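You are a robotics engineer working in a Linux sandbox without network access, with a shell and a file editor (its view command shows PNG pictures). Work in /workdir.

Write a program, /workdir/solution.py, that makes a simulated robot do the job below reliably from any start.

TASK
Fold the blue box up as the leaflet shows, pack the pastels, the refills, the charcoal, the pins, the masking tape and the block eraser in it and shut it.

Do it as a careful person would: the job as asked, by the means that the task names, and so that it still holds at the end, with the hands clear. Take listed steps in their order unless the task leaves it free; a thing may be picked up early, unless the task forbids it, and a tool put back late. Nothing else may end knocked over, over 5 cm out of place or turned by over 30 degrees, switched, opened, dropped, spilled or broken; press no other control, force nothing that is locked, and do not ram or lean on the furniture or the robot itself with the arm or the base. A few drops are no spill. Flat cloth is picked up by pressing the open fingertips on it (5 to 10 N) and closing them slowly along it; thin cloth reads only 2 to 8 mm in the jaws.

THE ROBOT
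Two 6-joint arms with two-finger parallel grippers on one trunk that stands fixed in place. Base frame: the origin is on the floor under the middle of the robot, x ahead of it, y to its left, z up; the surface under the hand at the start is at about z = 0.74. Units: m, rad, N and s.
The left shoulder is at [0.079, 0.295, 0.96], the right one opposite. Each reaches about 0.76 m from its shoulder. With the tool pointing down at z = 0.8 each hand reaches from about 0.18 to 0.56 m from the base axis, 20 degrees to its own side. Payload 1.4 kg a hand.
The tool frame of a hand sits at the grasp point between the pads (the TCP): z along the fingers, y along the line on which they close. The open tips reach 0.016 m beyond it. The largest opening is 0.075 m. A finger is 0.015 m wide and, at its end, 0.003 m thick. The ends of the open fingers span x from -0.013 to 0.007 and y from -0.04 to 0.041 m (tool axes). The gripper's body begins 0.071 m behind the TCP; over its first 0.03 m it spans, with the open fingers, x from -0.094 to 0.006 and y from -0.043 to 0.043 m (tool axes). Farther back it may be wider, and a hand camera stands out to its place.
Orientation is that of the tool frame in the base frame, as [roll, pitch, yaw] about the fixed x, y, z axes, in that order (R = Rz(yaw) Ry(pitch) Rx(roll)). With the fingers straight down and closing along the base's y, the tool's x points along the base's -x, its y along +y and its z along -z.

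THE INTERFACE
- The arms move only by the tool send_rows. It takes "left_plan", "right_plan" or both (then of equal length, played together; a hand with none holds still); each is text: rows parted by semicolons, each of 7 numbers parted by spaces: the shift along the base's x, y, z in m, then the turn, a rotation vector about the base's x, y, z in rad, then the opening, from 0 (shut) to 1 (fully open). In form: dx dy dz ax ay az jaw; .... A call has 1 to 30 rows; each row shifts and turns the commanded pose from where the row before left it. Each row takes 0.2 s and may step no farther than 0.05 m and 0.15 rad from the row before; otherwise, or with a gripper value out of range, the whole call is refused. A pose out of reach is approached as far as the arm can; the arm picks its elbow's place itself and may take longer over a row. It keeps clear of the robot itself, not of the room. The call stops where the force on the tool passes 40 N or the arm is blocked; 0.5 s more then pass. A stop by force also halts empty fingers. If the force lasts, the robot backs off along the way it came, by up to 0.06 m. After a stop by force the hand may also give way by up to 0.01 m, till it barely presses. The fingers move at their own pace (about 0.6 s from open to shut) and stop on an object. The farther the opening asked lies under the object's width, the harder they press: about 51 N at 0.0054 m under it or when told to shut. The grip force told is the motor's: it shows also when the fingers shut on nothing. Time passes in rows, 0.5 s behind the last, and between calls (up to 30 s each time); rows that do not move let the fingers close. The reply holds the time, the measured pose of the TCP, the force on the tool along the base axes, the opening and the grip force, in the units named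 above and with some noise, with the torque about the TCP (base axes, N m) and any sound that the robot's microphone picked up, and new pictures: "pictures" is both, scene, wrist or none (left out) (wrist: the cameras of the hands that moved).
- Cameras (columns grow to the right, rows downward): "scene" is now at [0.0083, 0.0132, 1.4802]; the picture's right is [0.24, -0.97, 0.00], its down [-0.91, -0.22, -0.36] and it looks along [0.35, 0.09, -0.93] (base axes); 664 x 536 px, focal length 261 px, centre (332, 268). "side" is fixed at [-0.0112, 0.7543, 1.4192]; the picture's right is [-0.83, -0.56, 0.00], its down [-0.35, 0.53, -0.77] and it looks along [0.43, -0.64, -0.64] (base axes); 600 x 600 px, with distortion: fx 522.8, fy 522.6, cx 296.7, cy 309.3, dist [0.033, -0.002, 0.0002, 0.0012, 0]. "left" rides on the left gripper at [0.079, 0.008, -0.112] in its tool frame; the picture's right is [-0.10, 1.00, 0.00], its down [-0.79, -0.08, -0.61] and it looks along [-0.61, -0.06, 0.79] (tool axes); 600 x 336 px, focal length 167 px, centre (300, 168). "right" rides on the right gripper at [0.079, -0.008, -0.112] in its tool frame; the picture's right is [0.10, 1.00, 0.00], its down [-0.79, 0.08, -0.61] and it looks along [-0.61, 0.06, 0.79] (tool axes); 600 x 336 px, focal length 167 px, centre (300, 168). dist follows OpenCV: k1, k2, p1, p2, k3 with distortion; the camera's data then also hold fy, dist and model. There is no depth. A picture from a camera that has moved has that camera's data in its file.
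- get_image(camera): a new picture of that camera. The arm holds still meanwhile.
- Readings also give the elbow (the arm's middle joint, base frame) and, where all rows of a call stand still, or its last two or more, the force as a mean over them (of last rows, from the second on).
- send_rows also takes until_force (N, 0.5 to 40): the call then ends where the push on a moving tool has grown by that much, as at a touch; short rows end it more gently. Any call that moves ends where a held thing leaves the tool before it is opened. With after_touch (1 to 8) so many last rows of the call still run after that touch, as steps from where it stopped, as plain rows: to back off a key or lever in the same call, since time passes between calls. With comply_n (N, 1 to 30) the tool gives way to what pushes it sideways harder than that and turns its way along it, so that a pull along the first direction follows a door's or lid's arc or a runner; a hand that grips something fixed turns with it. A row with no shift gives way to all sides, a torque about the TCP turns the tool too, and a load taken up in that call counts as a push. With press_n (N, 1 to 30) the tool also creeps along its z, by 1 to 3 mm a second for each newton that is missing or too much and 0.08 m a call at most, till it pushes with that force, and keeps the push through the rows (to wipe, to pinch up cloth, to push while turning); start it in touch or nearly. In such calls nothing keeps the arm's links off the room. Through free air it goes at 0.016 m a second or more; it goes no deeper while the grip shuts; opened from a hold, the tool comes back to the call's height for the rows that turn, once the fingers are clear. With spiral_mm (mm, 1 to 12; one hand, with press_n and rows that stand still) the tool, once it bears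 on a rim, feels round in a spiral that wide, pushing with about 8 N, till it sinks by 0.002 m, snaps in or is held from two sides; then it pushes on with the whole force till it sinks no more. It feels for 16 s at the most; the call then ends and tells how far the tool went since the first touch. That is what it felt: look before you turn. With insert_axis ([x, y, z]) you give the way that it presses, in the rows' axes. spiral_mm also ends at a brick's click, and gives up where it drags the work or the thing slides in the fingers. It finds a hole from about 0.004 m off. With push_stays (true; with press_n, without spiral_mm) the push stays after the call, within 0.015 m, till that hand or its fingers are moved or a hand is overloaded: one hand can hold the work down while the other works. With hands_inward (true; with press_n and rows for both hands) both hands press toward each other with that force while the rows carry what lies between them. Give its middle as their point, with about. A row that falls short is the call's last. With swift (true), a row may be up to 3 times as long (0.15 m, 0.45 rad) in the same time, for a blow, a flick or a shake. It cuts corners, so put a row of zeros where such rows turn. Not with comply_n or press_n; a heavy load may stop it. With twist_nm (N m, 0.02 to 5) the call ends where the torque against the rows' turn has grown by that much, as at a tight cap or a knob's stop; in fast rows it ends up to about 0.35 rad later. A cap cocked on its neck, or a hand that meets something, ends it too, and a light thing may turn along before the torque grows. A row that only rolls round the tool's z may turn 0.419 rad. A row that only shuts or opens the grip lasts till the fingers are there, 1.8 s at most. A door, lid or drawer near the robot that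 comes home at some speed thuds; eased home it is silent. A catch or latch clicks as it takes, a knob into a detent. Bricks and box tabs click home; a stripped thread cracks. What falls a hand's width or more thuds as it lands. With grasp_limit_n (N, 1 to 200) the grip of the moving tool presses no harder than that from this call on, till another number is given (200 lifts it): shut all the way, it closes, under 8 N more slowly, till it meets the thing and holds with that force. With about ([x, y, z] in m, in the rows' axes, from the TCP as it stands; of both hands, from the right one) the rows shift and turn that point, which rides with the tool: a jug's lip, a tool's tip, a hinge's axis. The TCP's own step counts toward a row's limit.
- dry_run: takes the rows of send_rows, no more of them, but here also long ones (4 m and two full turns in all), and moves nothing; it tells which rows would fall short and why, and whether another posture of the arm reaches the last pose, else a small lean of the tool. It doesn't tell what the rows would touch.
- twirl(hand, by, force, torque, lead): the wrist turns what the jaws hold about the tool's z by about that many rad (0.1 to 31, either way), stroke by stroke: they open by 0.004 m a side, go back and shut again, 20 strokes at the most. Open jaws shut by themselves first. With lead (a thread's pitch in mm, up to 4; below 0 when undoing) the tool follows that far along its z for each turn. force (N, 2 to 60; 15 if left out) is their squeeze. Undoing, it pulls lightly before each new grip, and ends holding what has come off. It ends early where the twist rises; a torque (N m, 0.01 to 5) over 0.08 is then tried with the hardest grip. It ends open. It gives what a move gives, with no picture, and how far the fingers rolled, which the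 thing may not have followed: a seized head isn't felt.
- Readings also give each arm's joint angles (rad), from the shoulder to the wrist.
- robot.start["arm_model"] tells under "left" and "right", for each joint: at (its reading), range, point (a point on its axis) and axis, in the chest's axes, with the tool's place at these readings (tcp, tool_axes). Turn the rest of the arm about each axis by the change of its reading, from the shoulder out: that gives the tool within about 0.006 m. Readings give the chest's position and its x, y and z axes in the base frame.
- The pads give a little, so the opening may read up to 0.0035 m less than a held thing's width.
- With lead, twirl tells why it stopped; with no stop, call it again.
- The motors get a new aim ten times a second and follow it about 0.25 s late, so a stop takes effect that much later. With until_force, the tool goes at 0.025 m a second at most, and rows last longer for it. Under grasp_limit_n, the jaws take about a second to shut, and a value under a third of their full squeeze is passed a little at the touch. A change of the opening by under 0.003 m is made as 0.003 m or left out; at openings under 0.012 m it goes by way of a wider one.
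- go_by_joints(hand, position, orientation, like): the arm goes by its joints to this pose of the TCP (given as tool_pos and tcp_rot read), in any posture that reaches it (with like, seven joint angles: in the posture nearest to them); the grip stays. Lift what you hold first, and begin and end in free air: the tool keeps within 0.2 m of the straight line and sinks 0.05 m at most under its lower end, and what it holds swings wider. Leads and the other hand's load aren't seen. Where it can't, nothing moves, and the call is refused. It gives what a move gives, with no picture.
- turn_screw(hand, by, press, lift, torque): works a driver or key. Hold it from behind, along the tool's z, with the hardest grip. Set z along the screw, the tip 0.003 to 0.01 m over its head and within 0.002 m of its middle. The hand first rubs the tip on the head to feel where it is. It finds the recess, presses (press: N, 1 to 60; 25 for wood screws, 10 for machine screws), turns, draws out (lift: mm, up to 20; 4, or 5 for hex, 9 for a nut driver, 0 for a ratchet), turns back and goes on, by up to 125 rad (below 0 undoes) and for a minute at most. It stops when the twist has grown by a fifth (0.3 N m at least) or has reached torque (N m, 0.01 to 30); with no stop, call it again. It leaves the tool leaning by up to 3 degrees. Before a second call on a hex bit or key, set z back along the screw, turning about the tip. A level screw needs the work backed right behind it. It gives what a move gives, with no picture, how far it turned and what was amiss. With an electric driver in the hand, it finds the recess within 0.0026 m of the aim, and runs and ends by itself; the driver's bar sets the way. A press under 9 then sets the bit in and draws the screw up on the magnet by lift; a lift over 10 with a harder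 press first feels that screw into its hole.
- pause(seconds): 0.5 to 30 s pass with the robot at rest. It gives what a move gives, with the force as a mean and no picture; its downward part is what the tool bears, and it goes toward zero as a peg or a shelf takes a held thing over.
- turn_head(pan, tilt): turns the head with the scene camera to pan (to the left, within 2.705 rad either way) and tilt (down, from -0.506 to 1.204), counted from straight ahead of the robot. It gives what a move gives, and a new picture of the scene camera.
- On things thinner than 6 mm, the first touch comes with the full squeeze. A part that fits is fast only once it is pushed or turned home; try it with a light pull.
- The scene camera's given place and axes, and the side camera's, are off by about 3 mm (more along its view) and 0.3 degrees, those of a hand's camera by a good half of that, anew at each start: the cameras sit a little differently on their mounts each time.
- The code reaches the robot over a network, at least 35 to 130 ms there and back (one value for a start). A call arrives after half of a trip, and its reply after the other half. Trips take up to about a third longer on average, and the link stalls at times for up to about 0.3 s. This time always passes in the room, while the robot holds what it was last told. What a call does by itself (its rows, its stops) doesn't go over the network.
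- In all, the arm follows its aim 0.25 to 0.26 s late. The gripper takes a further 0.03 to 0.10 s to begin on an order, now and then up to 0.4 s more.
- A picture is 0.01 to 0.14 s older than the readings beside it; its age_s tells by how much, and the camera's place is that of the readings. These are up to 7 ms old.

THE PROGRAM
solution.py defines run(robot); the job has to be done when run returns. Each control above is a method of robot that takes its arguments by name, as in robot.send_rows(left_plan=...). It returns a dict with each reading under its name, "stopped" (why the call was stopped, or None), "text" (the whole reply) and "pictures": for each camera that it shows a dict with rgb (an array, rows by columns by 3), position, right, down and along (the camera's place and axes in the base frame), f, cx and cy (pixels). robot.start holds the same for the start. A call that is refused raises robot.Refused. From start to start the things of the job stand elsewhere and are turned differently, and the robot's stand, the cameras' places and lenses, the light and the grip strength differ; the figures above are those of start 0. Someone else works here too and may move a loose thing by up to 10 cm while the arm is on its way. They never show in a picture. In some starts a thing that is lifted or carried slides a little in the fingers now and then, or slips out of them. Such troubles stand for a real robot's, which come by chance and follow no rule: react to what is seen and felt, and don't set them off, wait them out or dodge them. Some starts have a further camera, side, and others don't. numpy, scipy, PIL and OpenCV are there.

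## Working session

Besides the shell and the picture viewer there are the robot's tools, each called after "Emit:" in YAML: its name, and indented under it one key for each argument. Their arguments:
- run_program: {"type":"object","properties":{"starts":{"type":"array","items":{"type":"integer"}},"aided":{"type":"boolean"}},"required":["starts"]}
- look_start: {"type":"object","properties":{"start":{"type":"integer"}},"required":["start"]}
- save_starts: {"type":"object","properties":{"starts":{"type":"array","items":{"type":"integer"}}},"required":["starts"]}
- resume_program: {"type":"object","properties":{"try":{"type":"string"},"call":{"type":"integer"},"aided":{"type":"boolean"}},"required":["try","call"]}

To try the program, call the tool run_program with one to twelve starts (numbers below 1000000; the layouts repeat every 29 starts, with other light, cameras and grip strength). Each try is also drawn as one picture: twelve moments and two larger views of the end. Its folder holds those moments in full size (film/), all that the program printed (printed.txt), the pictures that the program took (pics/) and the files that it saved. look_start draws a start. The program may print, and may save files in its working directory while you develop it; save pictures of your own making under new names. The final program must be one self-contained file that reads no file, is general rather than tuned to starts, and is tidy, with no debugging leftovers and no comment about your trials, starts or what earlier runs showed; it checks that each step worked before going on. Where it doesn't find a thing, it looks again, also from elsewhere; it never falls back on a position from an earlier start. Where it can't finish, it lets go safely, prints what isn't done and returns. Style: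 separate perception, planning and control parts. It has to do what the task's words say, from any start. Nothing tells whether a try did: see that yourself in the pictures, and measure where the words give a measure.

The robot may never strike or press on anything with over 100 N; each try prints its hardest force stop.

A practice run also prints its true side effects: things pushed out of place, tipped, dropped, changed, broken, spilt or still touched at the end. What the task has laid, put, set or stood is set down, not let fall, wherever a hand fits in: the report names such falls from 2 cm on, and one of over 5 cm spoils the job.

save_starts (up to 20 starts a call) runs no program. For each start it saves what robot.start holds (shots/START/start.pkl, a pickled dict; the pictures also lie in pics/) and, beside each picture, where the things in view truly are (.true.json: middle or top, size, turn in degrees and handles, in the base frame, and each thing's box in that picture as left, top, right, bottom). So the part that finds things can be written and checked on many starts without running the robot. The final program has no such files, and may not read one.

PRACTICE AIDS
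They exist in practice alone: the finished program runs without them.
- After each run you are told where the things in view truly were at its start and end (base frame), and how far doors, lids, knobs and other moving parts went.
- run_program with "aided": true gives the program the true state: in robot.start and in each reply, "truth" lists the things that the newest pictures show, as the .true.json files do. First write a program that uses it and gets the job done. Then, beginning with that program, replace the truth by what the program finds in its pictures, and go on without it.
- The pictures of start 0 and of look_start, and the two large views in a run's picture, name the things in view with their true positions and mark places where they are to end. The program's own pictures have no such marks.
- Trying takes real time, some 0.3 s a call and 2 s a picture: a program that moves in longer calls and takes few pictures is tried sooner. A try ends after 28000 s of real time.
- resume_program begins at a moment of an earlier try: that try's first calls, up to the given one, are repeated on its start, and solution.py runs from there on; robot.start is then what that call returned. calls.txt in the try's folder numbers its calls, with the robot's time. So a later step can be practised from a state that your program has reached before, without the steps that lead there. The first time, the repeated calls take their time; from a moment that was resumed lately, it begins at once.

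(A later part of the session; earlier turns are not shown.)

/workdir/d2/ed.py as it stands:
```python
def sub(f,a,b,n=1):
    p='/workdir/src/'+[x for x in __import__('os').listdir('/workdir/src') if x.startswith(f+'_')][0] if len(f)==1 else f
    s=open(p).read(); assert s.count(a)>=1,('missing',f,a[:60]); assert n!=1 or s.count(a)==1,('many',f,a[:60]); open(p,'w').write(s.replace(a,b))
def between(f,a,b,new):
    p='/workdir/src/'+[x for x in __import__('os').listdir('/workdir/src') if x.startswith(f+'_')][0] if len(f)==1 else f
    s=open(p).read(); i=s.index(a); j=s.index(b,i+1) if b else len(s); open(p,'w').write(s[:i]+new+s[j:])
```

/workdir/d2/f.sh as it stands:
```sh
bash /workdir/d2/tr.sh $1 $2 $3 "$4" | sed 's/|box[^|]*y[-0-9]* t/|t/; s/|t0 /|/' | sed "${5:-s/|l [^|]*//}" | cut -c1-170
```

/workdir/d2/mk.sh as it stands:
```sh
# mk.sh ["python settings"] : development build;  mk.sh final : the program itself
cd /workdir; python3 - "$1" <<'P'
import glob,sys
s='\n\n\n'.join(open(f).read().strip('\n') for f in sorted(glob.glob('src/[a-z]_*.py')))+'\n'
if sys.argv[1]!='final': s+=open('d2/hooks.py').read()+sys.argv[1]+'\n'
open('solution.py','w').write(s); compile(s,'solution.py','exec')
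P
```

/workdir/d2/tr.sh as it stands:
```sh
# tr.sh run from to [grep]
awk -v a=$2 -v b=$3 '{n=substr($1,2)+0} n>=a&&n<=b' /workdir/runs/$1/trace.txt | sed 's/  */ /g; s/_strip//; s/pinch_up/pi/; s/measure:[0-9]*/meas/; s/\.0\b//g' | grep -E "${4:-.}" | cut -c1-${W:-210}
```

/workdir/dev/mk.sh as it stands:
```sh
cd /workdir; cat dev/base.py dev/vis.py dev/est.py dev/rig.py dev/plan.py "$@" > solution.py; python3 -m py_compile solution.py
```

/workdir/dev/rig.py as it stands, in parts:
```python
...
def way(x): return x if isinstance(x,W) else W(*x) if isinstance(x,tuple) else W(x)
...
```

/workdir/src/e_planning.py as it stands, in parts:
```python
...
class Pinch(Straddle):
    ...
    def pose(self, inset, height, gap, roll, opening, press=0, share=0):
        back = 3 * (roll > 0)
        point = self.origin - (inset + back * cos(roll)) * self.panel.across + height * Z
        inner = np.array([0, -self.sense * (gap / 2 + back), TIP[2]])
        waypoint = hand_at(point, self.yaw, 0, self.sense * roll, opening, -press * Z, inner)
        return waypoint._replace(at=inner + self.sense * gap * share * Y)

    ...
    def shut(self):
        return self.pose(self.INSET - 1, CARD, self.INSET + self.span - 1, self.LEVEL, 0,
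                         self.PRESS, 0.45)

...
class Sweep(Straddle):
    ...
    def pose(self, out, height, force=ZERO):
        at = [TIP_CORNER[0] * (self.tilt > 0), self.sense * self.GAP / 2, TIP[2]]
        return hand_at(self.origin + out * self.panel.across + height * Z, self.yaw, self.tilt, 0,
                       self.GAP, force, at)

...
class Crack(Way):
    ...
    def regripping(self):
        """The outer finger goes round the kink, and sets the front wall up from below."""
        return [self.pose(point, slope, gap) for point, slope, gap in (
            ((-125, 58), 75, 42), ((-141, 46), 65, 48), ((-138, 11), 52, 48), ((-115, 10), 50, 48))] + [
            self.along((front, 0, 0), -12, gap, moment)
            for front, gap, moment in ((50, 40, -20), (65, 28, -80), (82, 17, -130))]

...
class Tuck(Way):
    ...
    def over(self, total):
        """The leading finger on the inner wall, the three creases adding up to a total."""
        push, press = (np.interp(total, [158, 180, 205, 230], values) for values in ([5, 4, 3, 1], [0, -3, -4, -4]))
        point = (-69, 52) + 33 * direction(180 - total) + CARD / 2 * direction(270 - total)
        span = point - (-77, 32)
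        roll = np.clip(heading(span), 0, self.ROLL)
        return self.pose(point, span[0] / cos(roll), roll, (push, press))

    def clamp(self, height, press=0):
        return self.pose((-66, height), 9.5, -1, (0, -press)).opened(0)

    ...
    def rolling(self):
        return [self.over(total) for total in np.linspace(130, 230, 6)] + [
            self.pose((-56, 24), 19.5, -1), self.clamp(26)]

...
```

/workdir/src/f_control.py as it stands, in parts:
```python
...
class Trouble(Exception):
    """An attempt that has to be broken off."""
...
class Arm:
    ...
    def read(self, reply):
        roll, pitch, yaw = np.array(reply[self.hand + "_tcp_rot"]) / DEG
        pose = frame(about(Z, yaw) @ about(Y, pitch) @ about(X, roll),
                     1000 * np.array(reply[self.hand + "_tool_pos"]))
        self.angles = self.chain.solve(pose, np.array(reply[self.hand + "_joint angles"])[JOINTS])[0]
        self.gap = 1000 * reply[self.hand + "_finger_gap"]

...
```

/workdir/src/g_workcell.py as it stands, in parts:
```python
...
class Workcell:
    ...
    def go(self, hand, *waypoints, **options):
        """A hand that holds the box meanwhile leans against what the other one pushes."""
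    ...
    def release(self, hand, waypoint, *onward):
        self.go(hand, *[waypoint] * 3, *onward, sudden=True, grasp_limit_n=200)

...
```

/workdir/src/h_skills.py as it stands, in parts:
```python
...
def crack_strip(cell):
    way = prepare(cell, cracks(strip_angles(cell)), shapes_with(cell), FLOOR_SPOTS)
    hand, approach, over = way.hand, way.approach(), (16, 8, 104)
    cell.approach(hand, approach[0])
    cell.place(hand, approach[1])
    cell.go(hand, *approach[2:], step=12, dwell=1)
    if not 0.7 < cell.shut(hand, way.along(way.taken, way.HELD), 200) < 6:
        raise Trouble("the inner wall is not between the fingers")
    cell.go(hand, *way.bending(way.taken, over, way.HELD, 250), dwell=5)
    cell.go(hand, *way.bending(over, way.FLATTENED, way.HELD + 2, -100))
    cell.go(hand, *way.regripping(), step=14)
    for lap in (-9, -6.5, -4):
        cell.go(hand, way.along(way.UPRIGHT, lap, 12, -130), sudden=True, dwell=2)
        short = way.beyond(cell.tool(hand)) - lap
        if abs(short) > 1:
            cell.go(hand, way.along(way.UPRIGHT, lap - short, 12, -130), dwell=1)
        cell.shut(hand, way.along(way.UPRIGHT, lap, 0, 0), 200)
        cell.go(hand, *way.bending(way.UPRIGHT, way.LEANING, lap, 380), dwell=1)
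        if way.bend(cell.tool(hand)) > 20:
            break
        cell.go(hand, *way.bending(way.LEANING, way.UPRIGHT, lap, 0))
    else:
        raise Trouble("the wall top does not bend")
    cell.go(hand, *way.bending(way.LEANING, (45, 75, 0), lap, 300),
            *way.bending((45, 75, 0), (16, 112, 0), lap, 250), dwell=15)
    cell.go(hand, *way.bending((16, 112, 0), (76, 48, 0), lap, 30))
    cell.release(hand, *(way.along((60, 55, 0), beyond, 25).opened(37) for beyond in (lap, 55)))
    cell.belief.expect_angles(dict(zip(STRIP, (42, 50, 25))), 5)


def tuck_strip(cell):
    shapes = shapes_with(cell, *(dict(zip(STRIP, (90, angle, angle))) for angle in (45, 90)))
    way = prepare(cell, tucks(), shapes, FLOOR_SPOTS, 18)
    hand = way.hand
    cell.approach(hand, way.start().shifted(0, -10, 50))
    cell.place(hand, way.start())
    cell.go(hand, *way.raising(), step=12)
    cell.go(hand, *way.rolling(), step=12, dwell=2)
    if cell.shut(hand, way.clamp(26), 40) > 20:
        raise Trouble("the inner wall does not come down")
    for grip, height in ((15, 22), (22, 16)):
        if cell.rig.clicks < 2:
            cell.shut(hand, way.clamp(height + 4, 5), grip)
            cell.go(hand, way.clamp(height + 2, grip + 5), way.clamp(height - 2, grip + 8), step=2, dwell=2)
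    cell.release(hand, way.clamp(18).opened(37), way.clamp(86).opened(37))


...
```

```bash
cd /workdir; python3 - <<'E'
exec(open('/workdir/d2/ed.py').read())
sub('e',"((50, 40, -20), (65, 28, -80), (82, 17, -130))","((50, 40, 0), (65, 28, -40), (82, 17, -60))")
sub('h',"12, -130)","12, -60)",2)
sub('e','''        return [self.over(total) for total in np.linspace(130, 230, 6)] + [
            self.pose((-56, 24), 19.5, -1), self.clamp(26)]''','''        return [self.over(total) for total in np.linspace(130, 230, 6)] + [
            self.pose((-51, 16), 25, -1), self.pose((-56, 13), 19.5, -1)]''')
sub('h',"""    if cell.shut(hand, way.clamp(26), 40) > 20:
        raise Trouble("the inner wall does not come down")
    for grip, height in ((15, 22), (22, 16)):
        if cell.rig.clicks < 2:
            cell.shut(hand, way.clamp(height + 4, 5), grip)
            cell.go(hand, way.clamp(height + 2, grip + 5), way.clamp(height - 2, grip + 8), step=2, dwell=2)
""","""    if cell.shut(hand, way.clamp(14), 200) > 12.5:
        raise Trouble("the inner wall does not come home")
    for grip in (15, 22):
        if cell.rig.clicks < 2:
            cell.shut(hand, way.clamp(26), 9)
            cell.shut(hand, way.clamp(26, 5), grip)
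            cell.go(hand, way.clamp(24, grip + 4), way.clamp(20, grip + 7), step=2, dwell=2)
""")
sub('g','''        self.go(hand, *[waypoint] * 3, *onward, sudden=True, grasp_limit_n=200)''','''        self.go(hand, *[waypoint] * 3, *onward, sudden=True, grasp_limit_n=200)''')
E
bash d2/mk.sh "AID=True; UNTIL=7; RESUME=('072_start2',291); WATCH=('tuck_strip','press_wall_top'); CAMS=('scene',); _l=lock_front_wall; STEPS[7]=('x',lambda c:(attempt(c,{'front':(30,90,15)},tuck_strip),True)[1])" && echo ok
```

```text
ok
```

Emit:
resume_program:
  try: "072_start2"
  call: 291
  aided: true

```text
start 2: the program ran to its end; ended at 736 s after 31 calls; force stops 0; side effects: none; picture: runs/073_start2/film.png
truly, at the start (base frame, m): blue box middle [0.443, -0.15, 0.741], turned 36.0 degrees; pastels middle [0.52, 0.209, 0.753], turned 96.0 degrees; blue box inside top [0.442, -0.148, 0.743], turned 36.0 degrees; refills middle [0.479, -0.407, 0.753], turned -174.0 degrees; charcoal middle [0.435, 0.207, 0.753], turned 86.0 degrees; pins middle [0.481, -0.492, 0.753], turned 176.0 degrees; masking tape middle [0.35, 0.204, 0.754], turned 95.0 degrees; block eraser middle [0.484, -0.577, 0.753], turned -175.0 degrees; blue box lid flap middle [0.278, 0.075, 0.741], turned to 0.0 degrees (shut 90.0, open 0.0); blue box lid middle [0.33, 0.004, 0.741], turned to -0.0 degrees (shut 90.0, open 0.0); blue box left lid wing middle [0.24, -0.058, 0.741], turned to 0.0 degrees (shut 90.0, open 0.0); blue box right lid wing middle [0.417, 0.071, 0.741], turned to 0.0 degrees (shut 90.0, open 0.0); blue box back wall middle [0.385, -0.071, 0.741], turned to -0.0 degrees (shut 90.0, open 0.0); blue box left side middle [0.346, -0.22, 0.741], turned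 to 0.0 degrees (shut 90.0, open 0.0); blue box left back ear middle [0.288, -0.142, 0.741], turned to 0.0 degrees (shut 90.0, open 0.0); blue box left front ear middle [0.405, -0.301, 0.741], turned to -0.0 degrees (shut 90.0, open 0.0)
truly, at the end (base frame, m): blue box middle [0.372, -0.17, 0.741], turned 7.0 degrees; pastels middle [0.52, 0.209, 0.753], turned 96.0 degrees; blue box inside top [0.372, -0.168, 0.743], turned 7.0 degrees; refills middle [0.479, -0.407, 0.753], turned -174.0 degrees; charcoal middle [0.435, 0.207, 0.753], turned 86.0 degrees; pins middle [0.481, -0.492, 0.753], turned 176.0 degrees; masking tape middle [0.35, 0.204, 0.754], turned 95.0 degrees; block eraser middle [0.484, -0.577, 0.753], turned -175.0 degrees; blue box left front ear middle [0.314, -0.249, 0.765], turned to 89.6 degrees (shut 90.0, open 0.0); blue box wall top middle [0.381, -0.241, 0.789], turned to 79.9 degrees (shut 90.0, open 0.0); blue box front wall middle [0.382, -0.244, 0.765], turned to 89.5 degrees (shut 90.0, open 0.0); blue box inner wall middle [0.381, -0.237, 0.767], turned to 99.1 degrees (shut 90.0, open 0.0); cork pad middle [0.481, -0.492, 0.742], turned -178.0 degrees; blue box left side middle [0.276, -0.182, 0.765], turned to 89.3 degrees (shut 90.0, open 0.0); blue box right front ear middle [0.448, -0.232, 0.766], turned to 89.6 degrees (shut 90.0, open 0.0); felt pad middle [0.435, 0.207, 0.742], turned 92.0 degrees
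truly, parts that move: blue box lid flap turns from 90 (shut) to 0 (open) degrees: 0 at the start, 0 to 0 on the way, 0 at the end; blue box lid turns from 90 (shut) to 0 (open) degrees: -0 at the start, -0.1 to 0.1 on the way, -0.1 at the end; blue box left lid wing turns from 90 (shut) to 0 (open) degrees: 0 at the start, 0 to 0 on the way, 0 at the end; blue box right lid wing turns from 90 (shut) to 0 (open) degrees: 0 at the start, 0 to 0.2 on the way, 0.2 at the end; blue box back wall turns from 90 (shut) to 0 (open) degrees: -0 at the start, -0.1 to 2.2 on the way, 0.1 at the end; blue box left side turns from 90 (shut) to 0 (open) degrees: 0 at the start, 0 to 90 on the way, 89.3 at the end; blue box left back ear turns from 90 (shut) to 0 (open) degrees: 0 at the start, 0 to 83.8 on the way, 83.7 at the end; blue box left front ear turns from 90 (shut) to 0 (open) degrees: -0 at the start, -0 to 102.2 on the way, 89.6 at the end
| 7@291 tu:86/90 | END@321 t=736 cpu=2
```

```bash
cd /workdir; bash d2/f.sh 073_start2 291 350; bash d2/mk.sh "AID=True; UNTIL=0; RESUME=('071_start4',12); WATCH=('pinch_up',); CAMS=('w',)" && echo ok
```

```text
#291 STEP 7 x
#291 Tuck room 20 hand=right tilt=10 hold 0,50 
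#294 see prepare:2071 l 168/178 box 376,-165,8 (err 4.5,4.7,0.6) 
#298 see tuck:2166 r 107/107 box 375,-165,7 (err 2.6,5.3,0.4) 
#300 tuck:2167 |r -7,-98,75.8 4,-139,13.9 g74.9 F-4,2,3 |fro=42 top=58 inn=27 nfe=84 nbe=84 ffe=80 fbe=80
#302 tuck:2167 |r -5,-100,76.6 6,-141,14.8 g74.9 F-2,2,-1 |
#304 tuck:2168 |r -6,-36,94.5 6,-77,33 g74.9 F4,-8,-2 |fro=83 top=55 inn=29 nfe=88 ffe=99
#306 tuck:2169 |r -1,-56,19.8 -1,-76,20 g19.5 F-2,-0,14 |fro=89 top=92 inn=68 nfe=90 ffe=90
#308 tuck:2170 |r -1,-66,20.5 -1,-75,20.6 g8.6 F-4,-1,7 |fro=90 top=68 inn=112
#310 tuck:2174 |r -0,-66,27.4 -0,-75,27.5 g9.3 F-0,0,-9 |t2 bac=2
#312 tuck:2175 |r -1,-65,27.3 -1,-74,27.4 g9 F4,0,-7 |t2 
#313 HEARD click, click
#314 tuck:2176 |r -2,-67,18.8 -2,-76,18.9 g9.3 F0,0,16 |top=80 inn=100 bac=0
#316 tuck:2177 |r 2,-51,89.1 2,-88,89.4 g37.1 F-0,-1,-3 |inn=99
#321 see meas r 133/156 box 369,-168,6 (err -3.1,2.5,-0.7) fro=86/90 !top=61/80 !inn=29/99 !far=83/89 !ffe=81/90 s0.66
#321 => @291 tuck () box 369,-168,6 (err -3.1,2.5,-0.7) fro=86/90 !top=61/80 !inn=29/99 !far=83/89 !ffe=81/90
ok
```

Emit:
resume_program:
  try: "071_start4"
  call: 12
  aided: true

```text
start 4: the program ran to its end; ended at 314 s after 154 calls; force stops 0; side effects: none; picture: runs/074_start4/film.png
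truly, at the start (base frame, m): blue box middle [0.455, -0.202, 0.741], turned -13.0 degrees; pastels middle [0.333, 0.23, 0.753], turned -92.0 degrees; blue box inside top [0.455, -0.2, 0.743], turned -13.0 degrees; refills middle [0.463, -0.474, 0.753], turned -85.0 degrees; charcoal middle [0.417, 0.222, 0.753], turned -102.0 degrees; pins middle [0.548, -0.472, 0.753], turned -95.0 degrees; masking tape middle [0.502, 0.214, 0.754], turned -93.0 degrees; block eraser middle [0.633, -0.47, 0.753], turned -86.0 degrees; blue box left lid wing middle [0.392, 0.011, 0.741], turned to 0.0 degrees (shut 90.0, open 0.0); blue box left back ear middle [0.36, -0.08, 0.741], turned to 0.0 degrees (shut 90.0, open 0.0); blue box left side middle [0.338, -0.175, 0.741], turned to 0.0 degrees (shut 90.0, open 0.0); blue box lid middle [0.498, -0.017, 0.741], turned to 0.0 degrees (shut 90.0, open 0.0); blue box back wall middle [0.477, -0.107, 0.741], turned to -0.0 degrees (shut 90.0, open 0.0); felt pad middle [0.417, 0.222, 0.742], turned -96.0 degrees; blue box lid flap middle [0.518, 0.069, 0.741], turned to 0.0 degrees (shut 90.0, open 0.0); blue box left front ear middle [0.315, -0.272, 0.741], turned to -0.0 degrees (shut 90.0, open 0.0)
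truly, at the end (base frame, m): blue box middle [0.477, -0.2, 0.742], turned -11.0 degrees; pastels middle [0.333, 0.23, 0.753], turned -92.0 degrees; blue box inside top [0.477, -0.199, 0.743], turned -11.0 degrees; refills middle [0.463, -0.474, 0.753], turned -85.0 degrees; charcoal middle [0.417, 0.222, 0.753], turned -102.0 degrees; pins middle [0.548, -0.472, 0.753], turned -95.0 degrees; masking tape middle [0.502, 0.214, 0.754], turned -93.0 degrees; block eraser middle [0.633, -0.47, 0.753], turned -86.0 degrees; blue box left front ear middle [0.359, -0.279, 0.765], turned to -4.0 degrees (shut 90.0, open 0.0); blue box inner wall middle [0.448, -0.349, 0.742], turned to -0.0 degrees (shut 90.0, open 0.0); blue box wall top middle [0.453, -0.323, 0.742], turned to -0.0 degrees (shut 90.0, open 0.0); blue box front wall middle [0.458, -0.296, 0.742], turned to 0.0 degrees (shut 90.0, open 0.0); felt pad middle [0.417, 0.222, 0.742], turned -96.0 degrees; blue box left side middle [0.38, -0.182, 0.765], turned to 85.4 degrees (shut 90.0, open 0.0); cork pad middle [0.548, -0.472, 0.742], turned -89.0 degrees; blue box right front ear middle [0.576, -0.321, 0.742], turned to 0.0 degrees (shut 90.0, open 0.0)
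truly, parts that move: blue box left lid wing turns from 90 (shut) to 0 (open) degrees: 0 at the start, 0 to 0.2 on the way, 0.2 at the end; blue box left back ear turns from 90 (shut) to 0 (open) degrees: 0 at the start, -18.1 to 0.3 on the way, -4.3 at the end; blue box left side turns from 90 (shut) to 0 (open) degrees: 0 at the start, 0 to 144.3 on the way, 85.4 at the end; blue box lid turns from 90 (shut) to 0 (open) degrees: 0 at the start, -0.1 to 0.1 on the way, 0 at the end; blue box back wall turns from 90 (shut) to 0 (open) degrees: -0 at the start, -0.1 to 0.1 on the way, -0 at the end; blue box lid flap turns from 90 (shut) to 0 (open) degrees: 0 at the start, 0 to 0 on the way, 0 at the end; blue box left front ear turns from 90 (shut) to 0 (open) degrees: -0 at the start, -17.8 to 0.2 on the way, -4 at the end; blue box inner wall turns from 90 (shut) to 0 (open) degrees: 0 at the start, 0 to 0 on the way, -0 at the end
| 0@12 pi:0 pi:-2 pi:-0 pi:-1 pi:0 pi:0 pi:15 sw:82 sw:85 | END@165 t=314 cpu=10
```

```bash
cd /workdir; bash d2/f.sh 074_start4 12 90 . s/x/x/
```

```text
#12 STEP 0 raise the near side wall
#12 Pinch near room 20 hand=right offset=0 sense=1 roll=37 
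#15 see pi:2082 r 204/214 box 451,-202,-13 (err -4.2,-0.1,0) 
#17 pi:2083 |r -150,2,5.8 -87,2,9.7 g63.1 F-0,-0,3 |
#19 pi:2083 |r -153,2,5.4 -90,1,8.8 g63.1 F0,-0,-0 |
#21 pi:2084 |r -157,5,-3.6 -94,5,-1.5 g63.1 F5,2,11 |
#23 pi:2085 |r -146,4,-3.9 -97,4,-2.3 g49 F-1,-1,13 |
#25 pi:2087 |r -110,9,6.4 -102,9,1.1 g9.3 F2,1,4 |
#27 pi:2088 |r -160,4,70.1 -85,5,71.1 g74.5 F0,-0,-3 |
#30 see meas l 127/160 box 452,-204,-13 (err -5.5,-1.4,0.4) nea=0/0 s0.75
#30 => @12 pi ('near',) box 452,-204,-13 (err -5.5,-1.4,0.4) nea=0/0
#30 Pinch near room 15 hand=right offset=-36 sense=-1 roll=44 
#34 see pi:2082 r 156/178 box 454,-203,-13 (err -3.5,0.4,0.2) 
#36 pi:2083 |r -89,-38,8 -152,-37,4.4 g63.5 F-2,-1,2 |
#38 pi:2084 |r -93,-40,0.3 -156,-40,-2.8 g63.3 F5,2,2 |
#40 pi:2085 |r -103,-43,-1.2 -145,-43,-2.9 g42.2 F-0,2,9 |
#42 pi:2087 |r -105,-45,1.8 -115,-45,10.3 g13.1 F-5,1,6 |
#44 pi:2088 |r -82,-35,73.3 -157,-36,72.1 g75 F0,-1,-3 |
#48 see meas l 125/176 box 456,-204,-12 (err -5.2,-0.9,0) nea=-2/0 s0.74
#48 => @30 pi ('near',) box 456,-204,-12 (err -5.2,-0.9,0) nea=-2/0
#48 Pinch near room 20 hand=right offset=0 sense=1 roll=37 
#51 see pi:2082 r 200/207 box 457,-202,-12 (err -3.9,0.5,-0.2) 
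#53 pi:2083 |r -150,2,6.7 -87,2,10.3 g63.1 F1,-1,2 |
#55 pi:2083 |r -152,2,5.7 -88,2,9.1 g63.1 F4,2,-3 |
#57 pi:2084 |r -157,2,-3.6 -94,1,-1.1 g62.9 F6,2,10 |
#59 pi:2085 |r -146,1,-4 -98,1,-2.3 g47.7 F-2,1,15 |
#61 pi:2087 |r -105,6,1.2 g0 F-5,-2,3 |
#63 pi:2088 |r -159,2,70.1 -84,2,71 g75 F1,0,-2 |
#66 see meas l 158/181 box 461,-202,-12 (err -5.1,0.2,0.4) nea=-0/0 s0.86
#66 => @48 pi ('near',) box 461,-202,-12 (err -5.1,0.2,0.4) nea=-0/0
#66 Pinch near room 20 hand=right offset=0 sense=1 roll=37 
#69 see pi:2082 r 203/211 box 462,-202,-12 (err -3.6,-0.4,0.1) 
#71 pi:2083 |r -151,1,6.3 -88,1,10.1 g63.1 F1,-0,2 |
#73 pi:2084 |r -157,4,-3.5 -94,4,-1.5 g63.1 F3,-1,8 |
#75 pi:2085 |r -146,3,-3.7 -97,3,-2 g48.6 F1,3,16 |
#77 pi:2087 |r -112,5,8.1 -102,6,1.1 g12.3 F-8,-2,6 |
#79 pi:2088 |r -159,2,70.3 -84,2,71.2 g74.9 F0,-0,-2 |
#82 see meas l 134/184 box 464,-204,-11 (err -5.6,-1.9,0.7) nea=-1/0 s0.79
#82 => @66 pi ('near',) box 464,-204,-11 (err -5.6,-1.9,0.7) nea=-1/0
#82 Pinch near room 19 hand=right offset=0 sense=1 roll=37 
#85 see pi:2082 r 205/211 box 466,-202,-12 (err -3.9,0.1,0.1) 
#87 pi:2083 |r -151,1,5.2 -88,1,9 g62.9 F0,0,2 |
#89 pi:2084 |r -154,2,-3.3 -92,2,-0.7 g62.5 F6,1,11 |
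```

```bash
cd /workdir; sed -n '/    def camera_link/,/^def as_box/p' src/c_perception.py; sed -n '/^def observe_fingers/,/^def from_above/p' src/c_perception.py; sed -n '/^def from_above/,$p' src/c_perception.py; bash d2/f.sh 071_start1 12 40; bash d2/f.sh 071_start1 227 280
```

```text
    def camera_link(self, name, angles):
        """How the belief moves a camera: (matrix, noise of one picture, pivot)."""
        link = np.zeros((6, len(self.mean)))
        if name not in HANDS:
            link[:, self.PARTS[name]] = np.eye(6)
            return link, np.diag([1e-3] * 3 + [1e-6] * 3) ** 2, None
        link[:, self.PARTS[name]] = self._effects(name, angles, camera=True)
        pose, jacobian = self.chains[name].jacobian(angles)
        noise = jacobian @ jacobian.T * 0.0016 ** 2 + np.diag([0.1] * 3 + [0.0012] * 3) ** 2
        return link, noise, pose[:3, 3]

    def prior(self, views):
        """The belief about the views' cameras and the box: (matrix, mean, covariance)."""
        link = np.vstack([view.link for view in views] + [np.eye(len(self.mean))[self.BOX]])
        cover = link @ self.cover @ link.T
        for k, view in enumerate(views):
            cover[6 * k:6 * k + 6, 6 * k:6 * k + 6] += view.noise
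        return link, link @ self.mean, cover

    def absorb(self, views, fit):
        link, mean, cover = self.prior(views)
        gain = np.linalg.solve(cover, link @ self.cover).T
        self.mean = self.mean + gain @ (fit.values - mean)
        self.cover = self.cover - gain @ (cover - fit.cover) @ gain.T
        self.cover = (self.cover + self.cover.T) / 2

    def absorb_mount(self, hand, slopes, errors, spread):
        """Take in pixel errors that a shift of the hand's camera on its mount explains."""
        link = np.zeros((len(errors), len(self.mean)))
        link[:, self.PARTS[hand].stop - 6:self.PARTS[hand].stop - 3] = slopes
        cover = link @ self.cover @ link.T + spread ** 2 * np.eye(len(errors))
        gain = np.linalg.solve(cover, link @ self.cover).T
        self.mean = self.mean + gain @ (errors - link @ self.mean)
        self.cover = self.cover - gain @ cover @ gain.T


def as_box(values):
def observe_fingers(belief, view, angles):
    """Learn from the open fingers how the camera sits on its hand."""
    tool = belief.chains[view.name].forward(angles)[0]
    for point in FINGER_SIGHTS:
        guess = view.told.pixels(apply(tool, point))
        sight = finger_sight(view, guess)
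        if sight is not None:
            slopes = view.told.pixels(apply(tool, point - np.eye(3))) - guess
            belief.absorb_mount(view.name, slopes.T, sight - guess, 0.6)


# ---- the table -----------------------------------------------------------------------

MAP_STEP = 4
MAP_X, MAP_Y = np.arange(120, 860, MAP_STEP), np.arange(-760, 760, MAP_STEP)


def from_above(image, camera, xs, ys, height):
def from_above(image, camera, xs, ys, height):
    """A picture laid flat on a level: its rows run along x, its columns along y."""
    points = np.stack(np.broadcast_arrays(xs[:, None], ys[None], height), -1)
    return sample(image, camera.pixels(points))


@dataclass
class Ground:
    """Where the box may lie."""
    edge: float             # x of the table's near edge
    limit: float            # x up to which the blank lay, so that nothing stands in the way
    distance: np.ndarray    # on the map: how far it is to the next other thing

    def room(self, points):
        rows = np.rint((points[..., 0] - MAP_X[0]) / MAP_STEP).astype(int)
        columns = np.rint((points[..., 1] - MAP_Y[0]) / MAP_STEP).astype(int)
        return self.distance[rows.clip(0, len(MAP_X) - 1), columns.clip(0, len(MAP_Y) - 1)]


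def survey_ground(view, box):
    colour = from_above(view.colour, view.camera, MAP_X, MAP_Y, TABLE + 2)
    card = from_above(render(view.camera, box, 1)[0], view.camera, MAP_X, MAP_Y, TABLE + 2) > 0.2
    card = cv2.dilate(card.astype(np.uint8), np.ones((5, 5), np.uint8))
    bare = (colour.min(2) > 0.55) & (np.ptp(colour, axis=2) < 0.2 * colour.max(2))
    taken = cv2.morphologyEx((~bare & (card == 0)).astype(np.uint8), cv2.MORPH_OPEN, np.ones((3, 3)))
    ahead = abs(MAP_Y - box.y) < 300
    bright = cv2.erode((bare & (colour.min(2) > 0.72)).astype(np.uint8), np.ones((3, 3)))
    edge = np.percentile(MAP_X[bright[:, ahead].argmax(0)], 30) - MAP_STEP
    taken[MAP_X < edge + 12] = 0
    distance = MAP_STEP * (cv2.distanceTransform(1 - taken, cv2.DIST_L2, 5) - 0.5)
    return Ground(edge, box.corners()[:, 0].max(), distance)
#12 see get_ready:2001 l+r 416/438 box 463,-62,41 (err -0.4,0.2,-0.6) 
#12 STEP 0 raise the near side wall
#12 Pinch near room 20 hand=right offset=0 sense=1 roll=44 -> 375,-105,0 by Drag
#14 see drag:2011 l 234/235 box 462,-64,41 (err -1.1,-1.5,-0.8) 
#20 see drag:2026 l 24/75 box 375,-105,0 (err -48,-13,-18) 
#20 TROUBLE Lost the box is not where it was
#26 see s 360/360 box 423,-93,18 (err -0.4,-0.6,-0.1) nea=-1/0 s1.00
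#28 see meas l 146/161 box 424,-92,18 (err 1,0.4,0.1) nea=0/0 s0.91
#28 => @12 pi ('near',) box 424,-92,18 (err 1,0.4,0.1) nea=0/0
#28 Pinch near room 20 hand=right offset=0 sense=-1 roll=37 
#31 see pi:2063 r 207/213 box 421,-90,18 (err -1.7,1.6,0.1) 
#40 see meas r 186/205 box 420,-92,18 (err -1.6,1.2,0.1) nea=12/11 s0.87
#40 => @28 pi ('near',) box 420,-92,18 (err -1.6,1.2,0.1) nea=12/11
#40 Sweep near room 20 hand=right offset=0 sense=-1 tilt=0 peak=149 hold 0,150 
#227 see meas l 160/162 box 364,-84,-3 (err -0.5,-0.5,0.1) nbe=83/84 s1.00
#227 => @209 turn_ear ('near back ear', 146) box 364,-84,-3 (err -0.5,-0.5,0.1) nbe=83/84
#227 STEP 6 turn in the far back ear
#227 EarTurn far back ear room 20 hand=left first=0 peak=146 hold -50,-100 -> 365,-75,0 by WallGrip
#229 see slide:2032 l 142/148 box 364,-83,-3 (err -0.8,0.5,0.1) 
#234 see slide:2040 l 154/160 box 365,-75,-0 (err -1.8,1.9,-0.2) 
#234 EarTurn far back ear room 20 hand=left first=0 peak=146 hold -50,-100 
#237 see prepare:2052 r 145/147 box 366,-76,-0 (err -1.2,1.1,-0.2) 
#242 see turn_ear:2097 l 62/173 box 366,-76,-0 (err -1.2,1.1,-0.2) 
#242 TROUBLE Lost the box is not where it was
#247 see s 333/347 box 364,-83,-1 (err -0.5,-0.5,-0.6) fbe=-7 s1.00
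#249 see meas l 158/163 box 363,-81,-1 (err -0.8,0.6,-0.7) fbe=-7/-6 s1.00
#249 => @227 turn_ear ('far back ear', 146) box 363,-81,-1 (err -0.8,0.6,-0.7) fbe=-7/-6
#249 EarTurn far back ear room 15 hand=left first=0 peak=152 hold -50,-100 
#252 see prepare:2052 r 134/135 box 363,-81,-0 (err -1.1,0.7,-0.5) 
#254 TROUBLE Trouble out of the left hand's reach
#258 see meas l 162/168 box 362,-83,-1 (err 0.3,1.3,-0.8) fbe=-7/-6 s1.00
#258 => @249 turn_ear ('far back ear', 152) box 362,-83,-1 (err 0.3,1.3,-0.8) fbe=-7/-6
#258 EarTurn far back ear room 15 hand=left first=0 peak=158 hold -50,-100 
#261 see prepare:2052 r 143/145 box 361,-84,-1 (err -1.1,0.3,-0.7) 
#263 TROUBLE Trouble out of the left hand's reach
#267 see meas l 150/194 box 363,-84,-1 (err -0.1,-0.1,-0.8) fbe=110/-6 s0.15
#270 see meas l+r 308/312 box 363,-85,-1 (err 0,-0.7,-0.8) fbe=-6/-6 s1.00
#270 => @258 turn_ear ('far back ear', 158) box 363,-85,-1 (err 0,-0.7,-0.8) fbe=-6/-6
```

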